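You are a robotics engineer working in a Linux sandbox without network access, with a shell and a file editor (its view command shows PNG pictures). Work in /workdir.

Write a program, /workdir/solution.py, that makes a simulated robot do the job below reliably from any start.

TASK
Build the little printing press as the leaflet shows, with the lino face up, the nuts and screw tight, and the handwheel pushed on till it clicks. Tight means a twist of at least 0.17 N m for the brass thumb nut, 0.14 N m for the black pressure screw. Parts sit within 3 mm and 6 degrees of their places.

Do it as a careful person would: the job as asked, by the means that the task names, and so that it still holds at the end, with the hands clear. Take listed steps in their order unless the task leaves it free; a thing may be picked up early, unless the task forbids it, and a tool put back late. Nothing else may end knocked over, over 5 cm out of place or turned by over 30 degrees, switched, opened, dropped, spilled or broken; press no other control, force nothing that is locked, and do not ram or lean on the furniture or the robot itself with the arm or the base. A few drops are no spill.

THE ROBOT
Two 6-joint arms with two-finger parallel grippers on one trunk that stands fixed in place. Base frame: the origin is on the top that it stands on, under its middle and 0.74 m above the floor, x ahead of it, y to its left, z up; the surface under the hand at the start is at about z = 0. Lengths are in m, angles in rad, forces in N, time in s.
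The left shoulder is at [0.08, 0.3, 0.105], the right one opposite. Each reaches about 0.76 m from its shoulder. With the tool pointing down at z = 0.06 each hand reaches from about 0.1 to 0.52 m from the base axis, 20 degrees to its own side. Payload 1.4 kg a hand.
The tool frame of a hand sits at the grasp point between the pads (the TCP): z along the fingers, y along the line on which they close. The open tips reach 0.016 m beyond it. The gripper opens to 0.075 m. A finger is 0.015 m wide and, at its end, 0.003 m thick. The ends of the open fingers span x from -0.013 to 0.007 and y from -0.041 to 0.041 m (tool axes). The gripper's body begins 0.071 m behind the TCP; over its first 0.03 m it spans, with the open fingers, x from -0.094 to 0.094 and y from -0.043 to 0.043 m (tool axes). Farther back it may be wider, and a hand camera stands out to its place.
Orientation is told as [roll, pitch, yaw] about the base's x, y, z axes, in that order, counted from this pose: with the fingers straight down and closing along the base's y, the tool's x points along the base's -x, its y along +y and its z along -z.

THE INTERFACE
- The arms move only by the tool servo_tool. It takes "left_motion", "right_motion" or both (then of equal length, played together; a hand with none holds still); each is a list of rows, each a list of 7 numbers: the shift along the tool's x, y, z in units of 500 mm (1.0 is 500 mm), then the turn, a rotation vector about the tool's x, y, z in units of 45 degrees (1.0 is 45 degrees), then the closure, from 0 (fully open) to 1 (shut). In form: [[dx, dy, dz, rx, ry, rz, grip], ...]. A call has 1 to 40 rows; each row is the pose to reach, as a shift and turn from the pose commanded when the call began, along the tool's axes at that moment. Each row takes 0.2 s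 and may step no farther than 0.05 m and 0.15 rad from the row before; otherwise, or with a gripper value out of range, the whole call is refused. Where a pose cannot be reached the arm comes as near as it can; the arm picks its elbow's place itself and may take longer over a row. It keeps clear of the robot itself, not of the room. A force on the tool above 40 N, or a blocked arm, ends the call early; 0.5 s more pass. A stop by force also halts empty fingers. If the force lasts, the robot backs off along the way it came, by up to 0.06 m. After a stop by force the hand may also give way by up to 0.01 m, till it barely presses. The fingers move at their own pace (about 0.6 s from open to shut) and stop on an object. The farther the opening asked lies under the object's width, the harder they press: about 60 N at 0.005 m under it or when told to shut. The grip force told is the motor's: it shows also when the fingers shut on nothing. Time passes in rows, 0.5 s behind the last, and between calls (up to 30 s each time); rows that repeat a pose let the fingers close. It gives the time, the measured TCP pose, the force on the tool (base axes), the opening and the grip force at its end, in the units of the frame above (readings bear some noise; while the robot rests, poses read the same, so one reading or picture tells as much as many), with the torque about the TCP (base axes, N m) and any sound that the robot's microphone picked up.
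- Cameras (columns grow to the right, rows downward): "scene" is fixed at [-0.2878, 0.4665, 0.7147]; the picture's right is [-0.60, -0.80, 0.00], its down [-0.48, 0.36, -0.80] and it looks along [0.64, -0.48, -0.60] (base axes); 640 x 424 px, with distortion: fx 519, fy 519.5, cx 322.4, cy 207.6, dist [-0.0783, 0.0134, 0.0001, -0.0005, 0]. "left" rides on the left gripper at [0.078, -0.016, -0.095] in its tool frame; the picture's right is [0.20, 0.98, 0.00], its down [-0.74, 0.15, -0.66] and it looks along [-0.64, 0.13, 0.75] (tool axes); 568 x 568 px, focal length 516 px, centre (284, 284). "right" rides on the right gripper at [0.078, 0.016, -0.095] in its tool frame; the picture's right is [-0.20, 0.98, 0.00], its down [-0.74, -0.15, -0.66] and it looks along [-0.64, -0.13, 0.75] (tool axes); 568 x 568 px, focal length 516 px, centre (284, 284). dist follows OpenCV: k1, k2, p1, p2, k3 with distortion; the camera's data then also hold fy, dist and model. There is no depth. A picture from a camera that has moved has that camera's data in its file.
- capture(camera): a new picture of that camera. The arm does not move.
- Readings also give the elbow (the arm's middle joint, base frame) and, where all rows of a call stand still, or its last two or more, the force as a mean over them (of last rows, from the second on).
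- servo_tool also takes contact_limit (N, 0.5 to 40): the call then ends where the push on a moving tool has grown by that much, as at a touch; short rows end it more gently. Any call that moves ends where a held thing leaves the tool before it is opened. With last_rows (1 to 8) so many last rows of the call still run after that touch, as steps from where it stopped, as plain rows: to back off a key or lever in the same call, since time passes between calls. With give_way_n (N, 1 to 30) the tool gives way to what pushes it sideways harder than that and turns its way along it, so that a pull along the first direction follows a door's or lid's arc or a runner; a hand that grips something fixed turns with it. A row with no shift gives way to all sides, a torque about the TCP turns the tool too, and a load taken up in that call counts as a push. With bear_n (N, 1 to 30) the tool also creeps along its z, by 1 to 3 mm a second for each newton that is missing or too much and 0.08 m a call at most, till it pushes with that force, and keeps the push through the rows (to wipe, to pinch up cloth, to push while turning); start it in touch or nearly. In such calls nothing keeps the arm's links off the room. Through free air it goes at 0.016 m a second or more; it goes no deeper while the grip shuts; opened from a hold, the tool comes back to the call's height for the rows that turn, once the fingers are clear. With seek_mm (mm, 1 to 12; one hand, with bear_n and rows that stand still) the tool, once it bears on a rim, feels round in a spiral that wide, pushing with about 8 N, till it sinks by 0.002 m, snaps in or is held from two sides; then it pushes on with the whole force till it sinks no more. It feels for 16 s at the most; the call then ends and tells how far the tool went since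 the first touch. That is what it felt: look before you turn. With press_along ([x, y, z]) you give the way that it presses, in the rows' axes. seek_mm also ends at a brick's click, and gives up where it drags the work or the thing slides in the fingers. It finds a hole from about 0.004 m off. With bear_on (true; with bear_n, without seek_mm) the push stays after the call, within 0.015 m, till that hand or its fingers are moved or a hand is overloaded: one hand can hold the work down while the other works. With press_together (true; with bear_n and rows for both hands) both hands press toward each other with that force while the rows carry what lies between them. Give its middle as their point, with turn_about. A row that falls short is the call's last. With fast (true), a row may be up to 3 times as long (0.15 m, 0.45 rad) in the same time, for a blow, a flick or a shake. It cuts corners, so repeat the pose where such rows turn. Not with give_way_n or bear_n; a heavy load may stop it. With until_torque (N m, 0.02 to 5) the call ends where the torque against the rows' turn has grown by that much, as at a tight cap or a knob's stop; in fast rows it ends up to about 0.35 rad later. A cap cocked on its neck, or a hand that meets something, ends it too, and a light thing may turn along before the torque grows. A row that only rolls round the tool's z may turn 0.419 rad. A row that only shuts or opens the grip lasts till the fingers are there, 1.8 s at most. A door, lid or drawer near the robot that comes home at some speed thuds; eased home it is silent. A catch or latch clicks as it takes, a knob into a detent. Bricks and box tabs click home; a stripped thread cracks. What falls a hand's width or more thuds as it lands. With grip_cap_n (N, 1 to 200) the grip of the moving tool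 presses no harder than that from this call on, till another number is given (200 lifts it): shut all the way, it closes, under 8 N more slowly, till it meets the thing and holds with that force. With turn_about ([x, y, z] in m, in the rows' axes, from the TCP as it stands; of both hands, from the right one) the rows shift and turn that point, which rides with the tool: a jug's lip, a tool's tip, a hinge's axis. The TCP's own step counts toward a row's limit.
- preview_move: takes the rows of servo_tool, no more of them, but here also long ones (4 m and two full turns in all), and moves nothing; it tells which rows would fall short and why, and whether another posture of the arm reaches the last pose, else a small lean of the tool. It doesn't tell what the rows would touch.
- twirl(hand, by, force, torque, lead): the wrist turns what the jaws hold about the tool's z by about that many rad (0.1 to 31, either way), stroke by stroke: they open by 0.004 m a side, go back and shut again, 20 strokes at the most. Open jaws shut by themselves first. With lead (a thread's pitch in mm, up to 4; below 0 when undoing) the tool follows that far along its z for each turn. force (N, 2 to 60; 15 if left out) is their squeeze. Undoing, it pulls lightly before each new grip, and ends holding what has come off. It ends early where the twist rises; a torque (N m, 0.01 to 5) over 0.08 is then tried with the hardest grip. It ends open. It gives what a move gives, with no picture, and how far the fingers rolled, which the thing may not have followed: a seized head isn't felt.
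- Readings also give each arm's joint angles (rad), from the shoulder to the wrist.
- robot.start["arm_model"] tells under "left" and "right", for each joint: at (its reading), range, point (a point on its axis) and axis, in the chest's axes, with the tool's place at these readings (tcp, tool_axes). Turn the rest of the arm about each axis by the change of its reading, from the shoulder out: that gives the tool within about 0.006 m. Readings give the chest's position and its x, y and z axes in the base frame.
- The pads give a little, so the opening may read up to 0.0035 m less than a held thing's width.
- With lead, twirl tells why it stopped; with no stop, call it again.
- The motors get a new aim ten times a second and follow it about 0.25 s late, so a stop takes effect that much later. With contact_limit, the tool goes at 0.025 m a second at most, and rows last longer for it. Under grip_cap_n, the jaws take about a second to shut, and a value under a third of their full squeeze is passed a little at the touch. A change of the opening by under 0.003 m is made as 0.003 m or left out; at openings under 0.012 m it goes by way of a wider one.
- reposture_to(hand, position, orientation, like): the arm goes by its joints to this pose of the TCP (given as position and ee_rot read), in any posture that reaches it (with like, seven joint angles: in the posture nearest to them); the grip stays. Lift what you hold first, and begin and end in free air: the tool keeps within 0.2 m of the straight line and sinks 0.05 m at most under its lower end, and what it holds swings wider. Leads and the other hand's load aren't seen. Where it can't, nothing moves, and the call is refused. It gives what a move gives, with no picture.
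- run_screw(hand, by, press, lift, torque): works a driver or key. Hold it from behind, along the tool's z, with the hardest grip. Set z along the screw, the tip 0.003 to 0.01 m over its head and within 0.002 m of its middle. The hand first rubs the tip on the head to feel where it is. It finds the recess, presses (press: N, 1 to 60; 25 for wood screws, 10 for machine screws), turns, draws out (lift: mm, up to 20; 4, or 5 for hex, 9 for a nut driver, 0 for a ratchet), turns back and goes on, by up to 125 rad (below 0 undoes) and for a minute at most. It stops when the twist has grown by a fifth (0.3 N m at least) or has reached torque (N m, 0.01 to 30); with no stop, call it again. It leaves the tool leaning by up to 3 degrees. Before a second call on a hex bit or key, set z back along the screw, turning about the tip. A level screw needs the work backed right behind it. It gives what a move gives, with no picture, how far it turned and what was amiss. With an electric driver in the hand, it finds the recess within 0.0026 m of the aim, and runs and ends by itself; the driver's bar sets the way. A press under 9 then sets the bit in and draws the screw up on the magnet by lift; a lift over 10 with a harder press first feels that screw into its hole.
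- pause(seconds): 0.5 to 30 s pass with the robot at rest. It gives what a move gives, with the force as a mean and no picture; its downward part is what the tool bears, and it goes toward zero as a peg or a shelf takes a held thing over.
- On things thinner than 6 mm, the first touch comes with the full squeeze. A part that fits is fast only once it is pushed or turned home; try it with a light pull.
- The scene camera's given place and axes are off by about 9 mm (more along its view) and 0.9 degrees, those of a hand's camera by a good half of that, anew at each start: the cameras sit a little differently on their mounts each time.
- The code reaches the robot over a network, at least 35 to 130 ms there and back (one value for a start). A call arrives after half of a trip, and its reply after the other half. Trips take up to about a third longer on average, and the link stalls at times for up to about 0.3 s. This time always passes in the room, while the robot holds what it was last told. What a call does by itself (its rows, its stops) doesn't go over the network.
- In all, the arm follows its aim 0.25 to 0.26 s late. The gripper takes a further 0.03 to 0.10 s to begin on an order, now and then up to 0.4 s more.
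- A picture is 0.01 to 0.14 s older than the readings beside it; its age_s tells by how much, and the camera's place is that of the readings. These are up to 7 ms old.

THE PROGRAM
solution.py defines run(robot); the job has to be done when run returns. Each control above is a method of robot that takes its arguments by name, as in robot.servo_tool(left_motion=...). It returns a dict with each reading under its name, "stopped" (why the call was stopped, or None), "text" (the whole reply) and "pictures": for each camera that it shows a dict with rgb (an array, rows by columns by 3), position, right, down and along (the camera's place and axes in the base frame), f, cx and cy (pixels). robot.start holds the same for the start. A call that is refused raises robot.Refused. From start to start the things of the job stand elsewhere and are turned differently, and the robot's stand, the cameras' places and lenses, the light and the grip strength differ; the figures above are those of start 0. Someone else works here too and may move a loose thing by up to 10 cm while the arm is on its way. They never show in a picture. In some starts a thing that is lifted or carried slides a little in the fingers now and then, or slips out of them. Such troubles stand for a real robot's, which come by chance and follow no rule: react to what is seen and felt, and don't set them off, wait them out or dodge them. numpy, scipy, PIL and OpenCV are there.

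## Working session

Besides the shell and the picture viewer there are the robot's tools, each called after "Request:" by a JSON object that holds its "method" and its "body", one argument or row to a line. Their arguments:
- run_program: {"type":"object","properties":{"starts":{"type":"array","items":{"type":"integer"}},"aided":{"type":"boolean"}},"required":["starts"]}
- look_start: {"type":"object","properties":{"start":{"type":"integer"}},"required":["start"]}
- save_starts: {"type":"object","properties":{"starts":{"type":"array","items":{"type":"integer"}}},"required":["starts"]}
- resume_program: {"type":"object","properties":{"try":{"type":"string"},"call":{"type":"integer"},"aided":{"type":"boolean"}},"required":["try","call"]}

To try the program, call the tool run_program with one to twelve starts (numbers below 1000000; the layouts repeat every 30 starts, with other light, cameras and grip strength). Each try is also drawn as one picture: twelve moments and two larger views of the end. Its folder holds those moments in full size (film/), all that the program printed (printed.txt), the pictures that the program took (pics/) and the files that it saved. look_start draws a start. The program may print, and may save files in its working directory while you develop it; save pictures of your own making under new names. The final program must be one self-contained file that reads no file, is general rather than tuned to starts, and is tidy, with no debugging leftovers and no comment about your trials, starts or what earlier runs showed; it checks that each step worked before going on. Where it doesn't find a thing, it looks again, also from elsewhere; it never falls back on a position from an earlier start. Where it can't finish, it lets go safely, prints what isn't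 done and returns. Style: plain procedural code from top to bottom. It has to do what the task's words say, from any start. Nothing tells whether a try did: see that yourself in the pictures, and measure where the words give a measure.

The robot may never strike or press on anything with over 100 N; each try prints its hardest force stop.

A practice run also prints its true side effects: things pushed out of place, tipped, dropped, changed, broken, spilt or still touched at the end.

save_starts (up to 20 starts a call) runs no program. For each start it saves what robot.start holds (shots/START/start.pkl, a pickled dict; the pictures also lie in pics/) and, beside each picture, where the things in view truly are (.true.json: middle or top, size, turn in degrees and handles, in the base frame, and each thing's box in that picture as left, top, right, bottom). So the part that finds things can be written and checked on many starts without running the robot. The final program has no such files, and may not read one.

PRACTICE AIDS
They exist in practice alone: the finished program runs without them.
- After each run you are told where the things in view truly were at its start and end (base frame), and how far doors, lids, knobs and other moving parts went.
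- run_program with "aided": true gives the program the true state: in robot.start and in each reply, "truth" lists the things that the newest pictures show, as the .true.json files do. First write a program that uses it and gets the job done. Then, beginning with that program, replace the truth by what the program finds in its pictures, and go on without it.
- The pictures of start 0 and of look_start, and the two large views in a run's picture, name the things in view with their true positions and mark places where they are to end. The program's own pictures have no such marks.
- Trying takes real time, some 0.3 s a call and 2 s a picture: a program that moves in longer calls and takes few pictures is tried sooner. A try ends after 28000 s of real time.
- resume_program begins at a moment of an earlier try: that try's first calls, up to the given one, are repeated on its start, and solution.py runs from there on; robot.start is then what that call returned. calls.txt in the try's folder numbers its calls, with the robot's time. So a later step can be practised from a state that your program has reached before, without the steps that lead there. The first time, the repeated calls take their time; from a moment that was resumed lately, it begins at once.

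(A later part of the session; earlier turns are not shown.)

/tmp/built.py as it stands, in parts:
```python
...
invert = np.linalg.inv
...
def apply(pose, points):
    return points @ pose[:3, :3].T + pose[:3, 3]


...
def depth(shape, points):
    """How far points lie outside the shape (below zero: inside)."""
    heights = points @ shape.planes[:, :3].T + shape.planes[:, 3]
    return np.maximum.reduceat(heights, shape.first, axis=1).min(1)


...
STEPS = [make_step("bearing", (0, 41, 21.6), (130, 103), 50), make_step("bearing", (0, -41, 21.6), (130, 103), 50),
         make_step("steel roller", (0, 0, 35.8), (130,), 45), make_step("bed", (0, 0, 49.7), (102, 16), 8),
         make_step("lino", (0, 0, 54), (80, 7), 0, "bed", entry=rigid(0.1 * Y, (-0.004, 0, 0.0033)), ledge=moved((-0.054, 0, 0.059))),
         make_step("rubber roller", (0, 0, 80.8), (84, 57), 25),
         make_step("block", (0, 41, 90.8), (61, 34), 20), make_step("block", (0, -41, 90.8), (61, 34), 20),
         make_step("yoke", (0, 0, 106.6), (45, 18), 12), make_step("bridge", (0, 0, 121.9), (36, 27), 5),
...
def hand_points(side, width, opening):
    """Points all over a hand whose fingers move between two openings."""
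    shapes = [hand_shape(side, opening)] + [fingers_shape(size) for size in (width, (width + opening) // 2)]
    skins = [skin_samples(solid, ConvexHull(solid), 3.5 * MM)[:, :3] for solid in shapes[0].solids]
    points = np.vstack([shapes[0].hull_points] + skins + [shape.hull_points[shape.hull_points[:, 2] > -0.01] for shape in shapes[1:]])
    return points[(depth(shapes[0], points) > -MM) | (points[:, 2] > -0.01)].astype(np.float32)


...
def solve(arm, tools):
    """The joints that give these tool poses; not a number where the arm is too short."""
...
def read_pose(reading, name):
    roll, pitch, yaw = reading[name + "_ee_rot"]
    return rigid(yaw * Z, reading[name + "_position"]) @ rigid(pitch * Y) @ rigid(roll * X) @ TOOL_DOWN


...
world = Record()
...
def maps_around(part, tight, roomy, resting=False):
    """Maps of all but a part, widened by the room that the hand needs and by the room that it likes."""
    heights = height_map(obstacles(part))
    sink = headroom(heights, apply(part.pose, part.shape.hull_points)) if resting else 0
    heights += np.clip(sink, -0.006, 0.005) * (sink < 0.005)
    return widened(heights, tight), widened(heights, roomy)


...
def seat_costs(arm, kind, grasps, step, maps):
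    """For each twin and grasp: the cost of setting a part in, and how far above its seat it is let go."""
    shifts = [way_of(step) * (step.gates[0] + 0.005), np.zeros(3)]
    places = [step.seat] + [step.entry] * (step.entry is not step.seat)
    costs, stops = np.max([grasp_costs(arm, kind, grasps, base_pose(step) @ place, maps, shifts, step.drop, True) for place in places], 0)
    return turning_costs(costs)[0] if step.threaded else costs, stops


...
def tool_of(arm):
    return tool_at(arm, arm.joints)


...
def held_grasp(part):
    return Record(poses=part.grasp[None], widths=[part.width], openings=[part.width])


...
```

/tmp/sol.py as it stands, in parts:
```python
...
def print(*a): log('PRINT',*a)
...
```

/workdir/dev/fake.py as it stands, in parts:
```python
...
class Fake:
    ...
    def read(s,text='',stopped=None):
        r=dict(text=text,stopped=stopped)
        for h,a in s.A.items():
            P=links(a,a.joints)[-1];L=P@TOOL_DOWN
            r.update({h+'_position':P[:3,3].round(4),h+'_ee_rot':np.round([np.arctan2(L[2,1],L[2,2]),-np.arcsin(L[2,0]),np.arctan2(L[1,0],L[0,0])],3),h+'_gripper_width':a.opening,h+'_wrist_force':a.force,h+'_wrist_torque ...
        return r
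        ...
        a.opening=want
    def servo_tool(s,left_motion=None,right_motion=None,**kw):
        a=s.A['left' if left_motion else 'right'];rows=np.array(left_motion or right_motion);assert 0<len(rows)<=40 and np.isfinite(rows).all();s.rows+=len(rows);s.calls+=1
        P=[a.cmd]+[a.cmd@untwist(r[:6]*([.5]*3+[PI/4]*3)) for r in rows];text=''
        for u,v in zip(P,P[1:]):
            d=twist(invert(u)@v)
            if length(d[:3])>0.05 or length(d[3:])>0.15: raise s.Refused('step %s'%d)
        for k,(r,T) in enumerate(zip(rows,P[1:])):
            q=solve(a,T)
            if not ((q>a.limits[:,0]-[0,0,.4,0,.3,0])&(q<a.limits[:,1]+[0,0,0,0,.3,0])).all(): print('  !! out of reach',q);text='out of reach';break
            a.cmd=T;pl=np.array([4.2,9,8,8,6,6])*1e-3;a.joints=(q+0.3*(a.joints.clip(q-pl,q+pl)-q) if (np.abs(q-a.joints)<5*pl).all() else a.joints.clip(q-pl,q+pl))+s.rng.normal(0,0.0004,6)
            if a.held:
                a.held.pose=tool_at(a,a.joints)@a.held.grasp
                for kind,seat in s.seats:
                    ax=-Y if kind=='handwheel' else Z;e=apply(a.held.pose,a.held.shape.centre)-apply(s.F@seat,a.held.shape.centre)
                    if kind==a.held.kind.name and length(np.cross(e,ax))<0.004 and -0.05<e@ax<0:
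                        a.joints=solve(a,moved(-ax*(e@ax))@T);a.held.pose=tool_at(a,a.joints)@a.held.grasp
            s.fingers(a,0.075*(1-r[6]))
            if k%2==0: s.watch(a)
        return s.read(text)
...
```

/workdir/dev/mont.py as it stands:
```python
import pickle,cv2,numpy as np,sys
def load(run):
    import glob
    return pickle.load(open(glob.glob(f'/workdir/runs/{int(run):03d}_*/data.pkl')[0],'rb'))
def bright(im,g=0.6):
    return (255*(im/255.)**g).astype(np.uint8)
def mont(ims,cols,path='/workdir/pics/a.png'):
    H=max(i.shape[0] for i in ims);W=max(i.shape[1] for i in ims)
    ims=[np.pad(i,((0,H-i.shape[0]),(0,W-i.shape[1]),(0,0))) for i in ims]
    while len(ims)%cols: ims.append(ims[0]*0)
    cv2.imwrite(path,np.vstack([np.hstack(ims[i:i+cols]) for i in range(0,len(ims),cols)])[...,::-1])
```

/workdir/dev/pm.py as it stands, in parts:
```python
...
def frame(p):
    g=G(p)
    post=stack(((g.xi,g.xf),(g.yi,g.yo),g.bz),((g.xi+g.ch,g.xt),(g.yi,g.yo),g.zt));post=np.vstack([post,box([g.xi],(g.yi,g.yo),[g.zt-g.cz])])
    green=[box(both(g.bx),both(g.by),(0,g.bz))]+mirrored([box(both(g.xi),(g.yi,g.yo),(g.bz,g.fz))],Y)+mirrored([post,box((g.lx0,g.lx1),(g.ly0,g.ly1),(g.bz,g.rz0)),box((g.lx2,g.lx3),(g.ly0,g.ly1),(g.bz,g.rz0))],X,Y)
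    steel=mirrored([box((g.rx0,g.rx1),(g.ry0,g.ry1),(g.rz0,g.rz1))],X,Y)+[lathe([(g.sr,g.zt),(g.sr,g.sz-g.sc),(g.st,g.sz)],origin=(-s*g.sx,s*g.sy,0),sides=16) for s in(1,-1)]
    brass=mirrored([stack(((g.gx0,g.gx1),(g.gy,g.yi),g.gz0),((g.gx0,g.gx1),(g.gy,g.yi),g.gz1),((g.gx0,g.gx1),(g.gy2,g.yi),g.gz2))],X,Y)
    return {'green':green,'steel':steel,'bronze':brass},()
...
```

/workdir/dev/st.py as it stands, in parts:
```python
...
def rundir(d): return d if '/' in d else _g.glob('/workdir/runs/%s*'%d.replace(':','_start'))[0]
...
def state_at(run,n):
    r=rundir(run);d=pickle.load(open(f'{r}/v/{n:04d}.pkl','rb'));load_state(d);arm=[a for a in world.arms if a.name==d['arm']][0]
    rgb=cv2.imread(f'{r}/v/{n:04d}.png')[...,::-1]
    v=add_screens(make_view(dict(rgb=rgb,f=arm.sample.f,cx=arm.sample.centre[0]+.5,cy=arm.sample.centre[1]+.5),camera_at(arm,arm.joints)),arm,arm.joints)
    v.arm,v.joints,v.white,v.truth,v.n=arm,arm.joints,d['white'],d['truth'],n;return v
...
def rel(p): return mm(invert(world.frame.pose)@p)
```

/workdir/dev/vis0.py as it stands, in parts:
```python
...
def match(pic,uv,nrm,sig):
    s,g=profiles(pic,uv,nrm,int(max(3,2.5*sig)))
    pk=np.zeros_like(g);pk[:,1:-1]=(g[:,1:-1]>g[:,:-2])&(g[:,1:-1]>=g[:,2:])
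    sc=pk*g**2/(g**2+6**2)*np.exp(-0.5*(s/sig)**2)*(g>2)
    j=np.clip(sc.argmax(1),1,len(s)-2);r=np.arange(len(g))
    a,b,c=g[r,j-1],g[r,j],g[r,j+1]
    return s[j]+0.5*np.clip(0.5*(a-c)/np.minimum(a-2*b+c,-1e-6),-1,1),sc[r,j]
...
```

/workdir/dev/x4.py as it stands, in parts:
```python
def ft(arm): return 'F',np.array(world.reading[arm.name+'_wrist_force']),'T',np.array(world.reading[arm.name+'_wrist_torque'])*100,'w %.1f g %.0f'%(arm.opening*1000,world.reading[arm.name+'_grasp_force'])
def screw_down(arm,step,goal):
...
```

```bash
cd /workdir; dev/lg 020:2 187 204; cat > dev/cl.py <<'EOF'
# python cl.py RUN:START lo hi   raw calls
import sys,pickle,glob,numpy as np
np.set_printoptions(precision=1,suppress=True,linewidth=200)
L=pickle.load(open(glob.glob('/workdir/runs/%s*/calls.pkl'%sys.argv[1].replace(':','_start'))[0],'rb'));off=int(sys.argv[5]) if len(sys.argv)>5 else 0
for i in range(int(sys.argv[2]),int(sys.argv[3])+1):
    name,kw,r=L[i-1-off]
    if name=='capture': continue
    h='left' if 'left_motion' in kw else 'right';rows=kw.get(h+'_motion',[])
    print(i,h[0],len(rows),'t%.0f'%r['time'],np.array(r[h+'_position'])*1000,'w %.1f g %.0f'%(r[h+'_gripper_width']*1000,r[h+'_grasp_force']),'F',np.array(r[h+'_wrist_force']),r['stopped'] or '',*([r['text'][:int(sys.argv[4])]] if len(sys.argv)>4 and int(sys.argv[4]) else []))
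EOF
python dev/cl.py 020:17 78 81; python dev/cl.py 020:2 194 198; python dev/cl.py 020:2 523 526 500; cd dev; python - <<'EOF'
import cv2,glob
from mont import mont
fs=['020_start17/o/0077','020_start2/o/0194','020_start2/o/0200','020_start2/o/0203']
import os
print(sorted(os.listdir('/workdir/runs/020_start2/o'))[30:48])
mont([cv2.imread('/workdir/runs/'+f+'.jpg')[...,::-1] for f in fs if os.path.exists('/workdir/runs/'+f+'.jpg')],3)
EOF
```

```text
187 seat bearing [0.4 -0.3 0.1] 0.62/0.78/0.71 [0.8 40.6 21.7 -0.2 -1.4 -0.2]
187 checkpoint s0 sim 454 real 626
189 examine bearing 1.32 0.86/1.00/0.97 [-126.9 -3.5 -0.1 0.3 0.1 19.7]
189 plan bearing right cost 2.6 w 18 [-2 0 30 0 142.5 0] 0
190 fingers 30 -> 30.1
192 refit True 0.85/0.96/0.97 [-127 -4.1 1.7 0.1 0.1 19.4]
193 glide [0.1 -1.3 -1]
194 refit True 0.82/1.00/0.97 [-127.3 -4 1.9 0.2 -0.8 19.2]
195 press [-0 0.2 -1] F [0.6 0.2 -1.8]
196 fingers 0 -> 17.5
197 STOPPED stopped in row 5 (right hand): the held thing left the tool; the commanded pose is now the measured one
197 PRINT the bearing slipped out of the fingers
203 examine bearing 1.42 0.97/1.00/0.93 [-121.9 -2.4 -0.4 0.6 -0.1 19.9]
203 plan bearing right cost 4.5 w 18 [-1.9 0 30.2 -0 150 0] 0
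204 fingers 30 -> 30.0
78 r 23 t245 [129.7 206.   42.6] w 29.7 g 0 F [-0.5 -2.2  0. ] 
79 r 3 t246 [129.4 206.1  42.8] w 17.5 g 60 F [0.3 0.4 1. ] 
80 r 5 t248 [129.7 203.   80.5] w 8.0 g 0 F [-1.3 -3.  -3.8] 
81 r 24 t249 [130.  204.1  84.3] w 0.0 g 46 F [-0.1 -0.2  0. ] stopped in row 1 (right hand): the held thing left the tool; the commanded pose is now the measured one
195 r 23 t476 [254.  -31.1  41.7] w 30.1 g 0 F [ 0.6  0.2 -1.8] 
196 r 3 t478 [254.  -31.   41.7] w 17.5 g 54 F [-0.7  0.4 -0.8] 
197 r 5 t480 [254.2 -31.8  86.2] w 0.0 g 39 F [-0.1 -0.2  0.2] stopped in row 5 (right hand): the held thing left the tool; the commanded pose is now the measured one
198 r 16 t484 [ 240.1 -408.8  199.1] w 0.0 g 39 F [ 2.8  0.9 -2.6] 
523 r 3 t1189 [ 239.5 -409.1  199.4] w 66.5 g 0 F [ 1.5 -1.4  2. ]  time: 1188.8
left_position: [0.2407, 0.4072, 0.2023]
left_ee_rot: [0.002, -0.318, 0.541]
left_wrist_force: [1.0, 0.0, -2.3]
left_mean force: [0.37, -1.5, -2.71]
left_wrist_torque: [0.05, 0.04, 0.05]
left_gripper_width: 0.0645
left_grasp_force: 0.0
left_joint angles: [-0.532, -0.307, 0.0, 1.763, 1.368, 1.576, 0.007]
left_elbow: [0.0089, 0.2698, 0.357]
right_position: [0.2395, -0.4091, 0.1994]
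right_ee_rot: [-0.004, -0.3, -0.551]
right_wrist_force: [1.5, -1.4, 2.0]
right_mean force: [2.25, -0.6, 2
524 r 24 t1194 [364.8  79.2 170. ] w 66.5 g 0 F [0.5 0.8 0.8]  time: 1194.3
left_position: [0.2408, 0.4074, 0.2027]
left_ee_rot: [0.002, -0.32, 0.541]
left_wrist_force: [-0.1, -0.7, -1.2]
left_wrist_torque: [0.0, 0.05, 0.07]
left_gripper_width: 0.0645
left_grasp_force: 0.1
left_joint angles: [-0.534, -0.307, 0.0, 1.763, 1.368, 1.576, 0.007]
left_elbow: [0.0089, 0.2698, 0.357]
right_position: [0.3648, 0.0792, 0.17]
right_ee_rot: [0.018, -0.647, 1.127]
right_wrist_force: [0.5, 0.8, 0.8]
right_wrist_torque: [-0.11, 0.1, -0.05]
right_gripper_width: 0.0665
right
525 r 11 t1197 [154.1 266.5 132. ] w 66.5 g 0 F [-0.9 -5.3 -1.7]  time: 1196.7
left_position: [0.2409, 0.4072, 0.2028]
left_ee_rot: [0.002, -0.32, 0.541]
left_wrist_force: [-0.1, -0.9, -1.7]
left_wrist_torque: [0.0, 0.02, 0.05]
left_gripper_width: 0.0645
left_grasp_force: 0.0
left_joint angles: [-0.534, -0.307, 0.0, 1.761, 1.368, 1.576, 0.007]
left_elbow: [0.0089, 0.2698, 0.357]
right_position: [0.1541, 0.2665, 0.132]
right_ee_rot: [-0.044, -0.773, 1.777]
right_wrist_force: [-0.9, -5.3, -1.7]
right_wrist_torque: [-0.09, 0.05, -0.08]
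right_gripper_width: 0.0665
526 r 24 t1202 [ 379.7 -295.6  194.5] w 66.5 g 0 F [-0.9 -0.6 -1.4]  time: 1202.4
left_position: [0.2409, 0.4074, 0.2032]
left_ee_rot: [-0.003, -0.321, 0.546]
left_wrist_force: [0.9, -1.3, -1.5]
left_wrist_torque: [0.04, 0.02, 0.05]
left_gripper_width: 0.0645
left_grasp_force: 0.0
left_joint angles: [-0.538, -0.307, 0.0, 1.761, 1.367, 1.571, 0.007]
left_elbow: [0.0079, 0.269, 0.3571]
right_position: [0.3797, -0.2956, 0.1945]
right_ee_rot: [0.037, -0.419, 0.07]
right_wrist_force: [-0.9, -0.6, -1.4]
right_wrist_torque: [0.06, -0.12, 0.06]
right_gripper_width: 0.066
['0150.jpg', '0155.jpg', '0157.jpg', '0161.jpg', '0167.jpg', '0168.jpg', '0170.jpg', '0171.jpg', '0173.jpg', '0174.jpg', '0187.jpg', '0189.jpg', '0192.jpg', '0194.jpg', '0203.jpg', '0206.jpg', '0208.jpg', '0212.jpg']
```

View /workdir/pics/a.png

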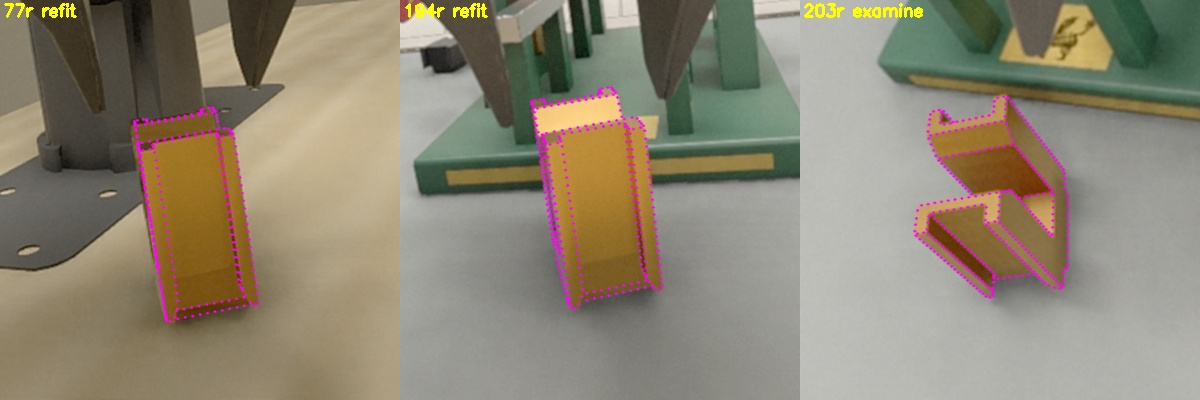

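```bash
cd /workdir; python - <<'EOF'
import pickle,collections,re,glob
for f in sorted(glob.glob('runs/020*/calls.pkl')):
    L=pickle.load(open(f,'rb'));C=collections.defaultdict(list)
    for i,(n,kw,r) in enumerate(L):
        for l in r.get('text','').split('\n'):
            if not re.match(r'(left|right)_[a-z_ ]+:|time:|chest',l) and n!='capture': C[re.sub(r'[-\d.]+','#',l)[:260]].append(i+1)
    print(f)
    for k,v in C.items(): print('  ',len(v),v[:6],k)
EOF
dev/lg 020:2 75 102; dev/lg 020:7 115 135
```

```text
runs/020_start17/calls.pkl
   24 [1, 19, 21, 23, 25, 27] right joints allow a turn about the tool's z of: [#, #]
   27 [2, 3, 5, 6, 8, 10] left joints allow a turn about the tool's z of: [#, #]
   1 [81] stopped in row # (right hand): the held thing left the tool; the commanded pose is now the measured one
runs/020_start2/calls.pkl
   420 [1, 19, 21, 23, 25, 27] right joints allow a turn about the tool's z of: [#, #]
   238 [2, 3, 5, 6, 8, 10] left joints allow a turn about the tool's z of: [#, #]
   1 [197] stopped in row # (right hand): the held thing left the tool; the commanded pose is now the measured one
   9 [525, 533, 541, 549, 557, 568] right hand out of reach, approached as far as the arm can: row # (row #: the arm would meet the other arm; short by # m and # rad)
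   3 [560, 561, 562] left hand out of reach, approached as far as the arm can: row # (row #: the arm would meet the robot's body; short by # m and # rad)
runs/020_start24/calls.pkl
   208 [1, 19, 21, 23, 25, 27] right joints allow a turn about the tool's z of: [#, #]
   86 [2, 3, 5, 6, 8, 10] left joints allow a turn about the tool's z of: [#, #]
runs/020_start7/calls.pkl
   107 [1, 19, 21, 23, 25, 27] right joints allow a turn about the tool's z of: [#, #]
   107 [2, 3, 5, 6, 8, 10] left joints allow a turn about the tool's z of: [#, #]
75 glide [0.8 -0.1 -2.7]
80 measure 0.85/0.77:0.80 0.96/0.57:0.86 [1.2 41 148.5 -0.1 0.5 0.5] grasp [-6.9 0.3 34.8]
81 glide [-1.2 -0.5 -2]
83 measure 0.86/0.77:0.75 0.96/0.55:0.83 [-0.1 39.6 121.9 -0.8 -0.1 0.2] grasp [-6.9 0.1 34.9]
84 glide [0.4 0.3 1.1]
86 measure 0.80/0.74:0.77 0.95/0.53:0.85 [0.4 41.5 125.8 0.2 0 -0] grasp [-7.5 0.4 34.8]
87 press [0 0 1.3] F [-1.4 -2.6 -3]
91 advance short 6.5 F [-0.2 1.3 4.6]
92 glide [0.3 0.1 -0.2]
94 measure 0.88/0.76:0.75 0.95/0.55:0.84 [0.5 40.8 124.3 -0.3 -0.9 0] grasp [-7.1 0.2 35.2]
95 press [0 -0.1 3.1] F [0.3 -0.6 -1.5]
96 glide [-0.6 -1 0.9]
98 measure 0.84/0.76:0.76 0.92/0.54:0.85 [-0.7 39.8 125.6 -0.2 0.2 -0.1] grasp [-7 0.2 35.1]
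99 glide [0.6 -0.2 1]
101 measure 0.84/0.80:0.79 0.97/0.60:0.84 [0.9 40.9 122.1 0 -1 -0.1] grasp [-7 0.2 38.8]
102 press [0.6 -0.6 1.2] F [-0.1 1.2 -0.8]
115 glide [0.4 -1.3 -1.4]
120 measure 0.85/0.75:0.86 0.77/0.37:0.90 [-0.8 -41.2 150.7 -0.3 0.1 -0.4] grasp [-1.4 0.2 29.8]
121 glide [0.2 0.7 -1.1]
123 measure 0.81/0.75:0.83 0.82/0.41:0.88 [0.5 -40.4 123.6 -0.2 -1.2 0.4] grasp [-1.4 0.2 30]
124 press [-0.7 0.3 1.1] F [-1.2 -1.2 -2.1]
128 advance short 4.6 F [-0.9 0.3 4.9]
129 press [-0.3 1.1 4.9] F [0.1 0.8 1.2]
131 glide [-1.3 -0.3 0.3]
133 measure 0.80/0.76:0.89 0.75/0.44:0.85 [-1.1 -42.3 124.8 -0.2 0.1 0] grasp [-1.3 0.2 30]
134 glide [1.2 -0.2 0.2]
```

```bash
cd /workdir; cat dev/m1.py; python dev/cl.py 020:2 87 92; python dev/cl.py 020:7 124 130; dev/lg 020:7 136 186 "advance|press"; dev/lg 020:2 102 140 "advance|press"; dev/lg 020:24 67 220 "advance|press|plan"
```

```text
from dv import *
G=build('a','b','c','d');globals().update(G)
run=glob.glob('/workdir/runs/%s*'%sys.argv[1])[0];L=pickle.load(open(run+'/calls.pkl','rb'));st=pickle.load(open('/workdir/shots/%d/start.pkl'%(int(run.split('start')[-1])%30),'rb'))
A={h:make_arm(st,h) for h in('left','right')};C={h:read_pose(st,h) for h in A};np.set_printoptions(precision=1)
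lo,hi=map(int,sys.argv[2:4]);t=0
for i,(name,kw,r) in enumerate(L,1):
    if name!='servo_tool': continue
    h='left' if 'left_motion' in kw else 'right';rows=np.array(kw[h+'_motion']);old=C[h];C[h]=C[h]@untwist(rows[-1,:6]*([.5]*3+[PI/4]*3));P=read_pose(r,h)
    if lo<=i<=hi:
        print(i,h[0],len(rows),'%.1fs'%(r['time']-t),'step',(C[h]-old)[:3,3]*1000,'err',(P-C[h])[:3,3]*1000,'dq',(solve(A[h],P)-solve(A[h],C[h]))*1000,'F',np.array(r[h+'_wrist_force']),*([solve(A[h],P)] if i==lo else []),'SHORT' if 'short' in r['text'] else '')
    t=r['time']
87 r 20 t250 [374.4  14.9 163.4] w 17.5 g 54 F [-1.4 -2.6 -3. ] 
88 r 4 t251 [374.3  15.3 142.5] w 17.5 g 54 F [0.7 1.1 2.2] 
89 r 4 t253 [374.   14.9 121.1] w 17.5 g 55 F [0.2 1.2 1.9] 
90 r 4 t254 [374.3  15.3  98.7] w 17.5 g 54 F [-0.4 -0.5  1.2] 
91 r 3 t255 [374.4  15.2  84.7] w 17.5 g 54 F [-0.2  1.3  4.6] 
92 r 24 t261 [374.7  14.9 173.9] w 17.5 g 54 F [ 0.1 -2.  -3.5] 
124 r 19 t342 [328.9 -70.  148.9] w 17.6 g 50 F [-1.2 -1.2 -2.1] 
125 r 4 t344 [328.5 -69.  126.9] w 17.6 g 50 F [-0.2 -1.   0.7] 
126 r 4 t345 [328.2 -69.4 104.7] w 17.6 g 50 F [0.2 0.4 2.2] 
127 r 4 t346 [328.6 -69.8  82.2] w 17.6 g 50 F [-0.6  1.2  1.7] 
128 r 3 t348 [328.2 -69.2  67.3] w 17.6 g 50 F [-0.9  0.3  4.9] 
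129 r 17 t352 [328.3 -69.   67.6] w 17.6 g 49 F [0.1 0.8 1.2] 
130 r 24 t357 [328.3 -70.6 160.1] w 17.6 g 50 F [-0.7 -0.4 -1.8] 
139 press [-0.6 0.8 0.5] F [-0.7 -1.1 -1.4]
143 advance short 4.7 F [-1.2 -0.2 5.1]
144 press [-0.7 1.5 4.8] F [-1.8 -1.7 0]
149 press [-0.9 -0.4 0.4] F [2 0.3 0.6]
153 advance short 4.1 F [-0.6 0.5 4.8]
154 press [0.2 0.1 4.3] F [-1.9 0.2 0.9]
159 press [-0.5 0.5 0.5] F [-0.4 -0.5 -1.3]
163 advance short 4.5 F [-1.1 0.4 5.6]
164 press [-0.8 1.3 4.7] F [-2.6 -3.4 0.7]
174 press [-0.9 0.8 -0.5] F [0.6 0.8 -0.8]
178 advance short 4.9 F [0.8 -0.5 6.1]
179 press [0.9 0 4.7] F [-1.6 0.4 1.6]
184 press [1.4 0.2 7.2] F [-0.8 0.7 1.6]
102 press [0.6 -0.6 1.2] F [-0.1 1.2 -0.8]
106 advance short 5.0 F [0.2 2 4.8]
107 press [0.2 -0.2 4.8] F [0.2 3.2 3.1]
118 press [0.2 0 5.2] F [-0.1 1.2 0.7]
128 press [0 0.1 1.5] F [-0.2 0.3 0.2]
132 advance short 4.9 F [-1.8 -0.7 3.9]
133 press [-0.1 -0.3 4.9] F [-3.3 -2.4 -0.3]
138 press [2 0.4 6.6] F [-0.4 -0.8 -0.4]
67 plan bearing left cost 3.4 w 18 [13.3 -0 35.5 170.4 -0 -57.9] 0
75 press [-0.4 1.1 -0.5] F [-0.7 1.5 -0.7]
91 press [0 -0 0.6] F [0.6 -1 -0.3]
95 advance short 1.4 F [-0.1 -0.3 1.8]
96 press [-0.7 -1.3 1] F [-2.3 3.8 -2.3]
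107 plan bearing right cost 2.7 w 18 [-1.9 0 30.2 -0 150 -0] 0
114 press [1.3 -0.3 0.4] F [0 0.9 0.2]
128 press [0.4 0.1 -0.4] F [0.6 1 0]
132 advance short 2.4 F [-0.4 0.6 2.6]
133 press [-0.1 0.7 2.7] F [0.9 0.3 0.8]
143 plan steel roller right cost 6.7 w 28 [0 10.1 1.2 -110.4 110.4 29.6] 0
149 press [0.4 -0.5 -0] F [1.4 -0.1 -0.5]
165 press [-0.2 -0.5 -0.2] F [-1.1 -1.7 -5.6]
169 advance short 8.6 F [4.7 -0.1 4.7]
173 press [0.2 -0.2 -1.3] F [-4.6 -2.8 -6.4]
177 advance short 9.8 F [4 0.6 3.3]
190 press [0.1 0.2 2.2] F [2.5 0.8 -1.6]
194 advance short 7.2 F [4.9 0.6 1.6]
198 press [0.4 -0.2 -0.7] F [-1 -0.2 -3.4]
202 advance short 8.4 F [5.4 -1.1 3.4]
206 press [-0.4 -1 0.8] F [-4.1 -1.6 -5.8]
210 advance short 6.4 F [7.4 -0.8 4.4]
214 press [-0.2 -1.2 -0.8] F [-4.1 -2.3 -5.8]
218 advance short 8.2 F [1 -2.5 1.9]
```

```bash
cd /workdir/dev; cat > /tmp/d1.py <<'EOF'
import sys; sys.path.insert(0,'/workdir/dev')
from st import *
def study(run,n,k,calls):
    v=state_at(run,n);arm=v.arm;part=arm.held;step=STEPS[k]
    costs, stops = seat_costs(arm, part.kind, held_grasp(part), step, maps_around(part, 1, 4));print(run,'stop',stops.ravel()[costs.argmin()]*1000)
    L=pickle.load(open(rundir(run)+'/calls.pkl','rb'))
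    for c in calls:
        arm.joints=solve(arm,read_pose(L[c-1][2],arm.name));T=tool_of(arm);print(c,'tool',rel(T),'part',rel(T@invert(part.grasp)))
        P=hand_points(arm.side,int(part.width),int(part.width));W=apply(invert(world.frame.pose)@T,P);d=depth(world.frame.shape,W)
        for lo,hi in((0,20),(-20,0),(-40,-20),(-53,-40),(-200,-53)):
            m=np.nonzero((P[:,2]*1000>lo)&(P[:,2]*1000<=hi))[0];i=m[d[m].argmin()];print('   gap %.1f'%(d[i]*1000),'hand',(P[i]*1000).round(),'frame',(W[i]*1000).round())
study('020:7',123,1,[128]);study('020:2',86,0,[91]);study('020:24',164,2,[169])
EOF
python /tmp/d1.py
```

```text
020:7 stop 7.544336840510368
128 tool [ -1.9 -39.7  61.7  -0.4 142.7  -0.6] part [ -1.1 -39.9  31.9   0.2   1.1  -0.2]
   gap 1.7 hand [-18.  -9.   0.] frame [ 12. -49.  72.]
   gap 1.5 hand [-27.  -9. -13.] frame [ 12. -48.  88.]
   gap 1.8 hand [-33.  -9. -21.] frame [ 12. -49.  99.]
   gap 1.3 hand [-28.  -9. -52.] frame [-11. -48. 120.]
   gap 1.3 hand [-26.  -9. -56.] frame [-15. -48. 122.]
020:2 stop 8.617991581559181
91 tool [ -7.1  40.9  69.9   0.8 134.2  -1. ] part [-0.  40.7 35.1 -0.1 -0.4 -0.2]
   gap 2.9 hand [7. 9. 5.] frame [-8. 50. 61.]
   gap 3.0 hand [ 7.  9. -1.] frame [-13.  50.  65.]
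   gap 3.3 hand [  7.  -9. -21.] frame [-27.  32.  80.]
   gap 2.6 hand [-24.  -9. -52.] frame [-28.  33. 123.]
   gap 3.5 hand [-44.  -3. -66.] frame [-24.  39. 148.]
020:24 stop 41.0592220723629
169 tool [  -1.8    7.3   85.6 -110.1  110.4   30.6] part [-1.8 -2.8 84.   0.7  0.6 -0.2]
   gap 12.4 hand [-18.  14.   0.] frame [-16.  23.  94.]
   gap 9.7 hand [-33.  16. -20.] frame [-18.  26. 120.]
   gap 7.0 hand [-51.  18. -39.] frame [-19.  31. 145.]
   gap 3.7 hand [ 14. -30. -53.] frame [ 29. -31. 124.]
   gap -0.2 hand [ 14. -20. -66.] frame [ 18. -38. 135.]
```

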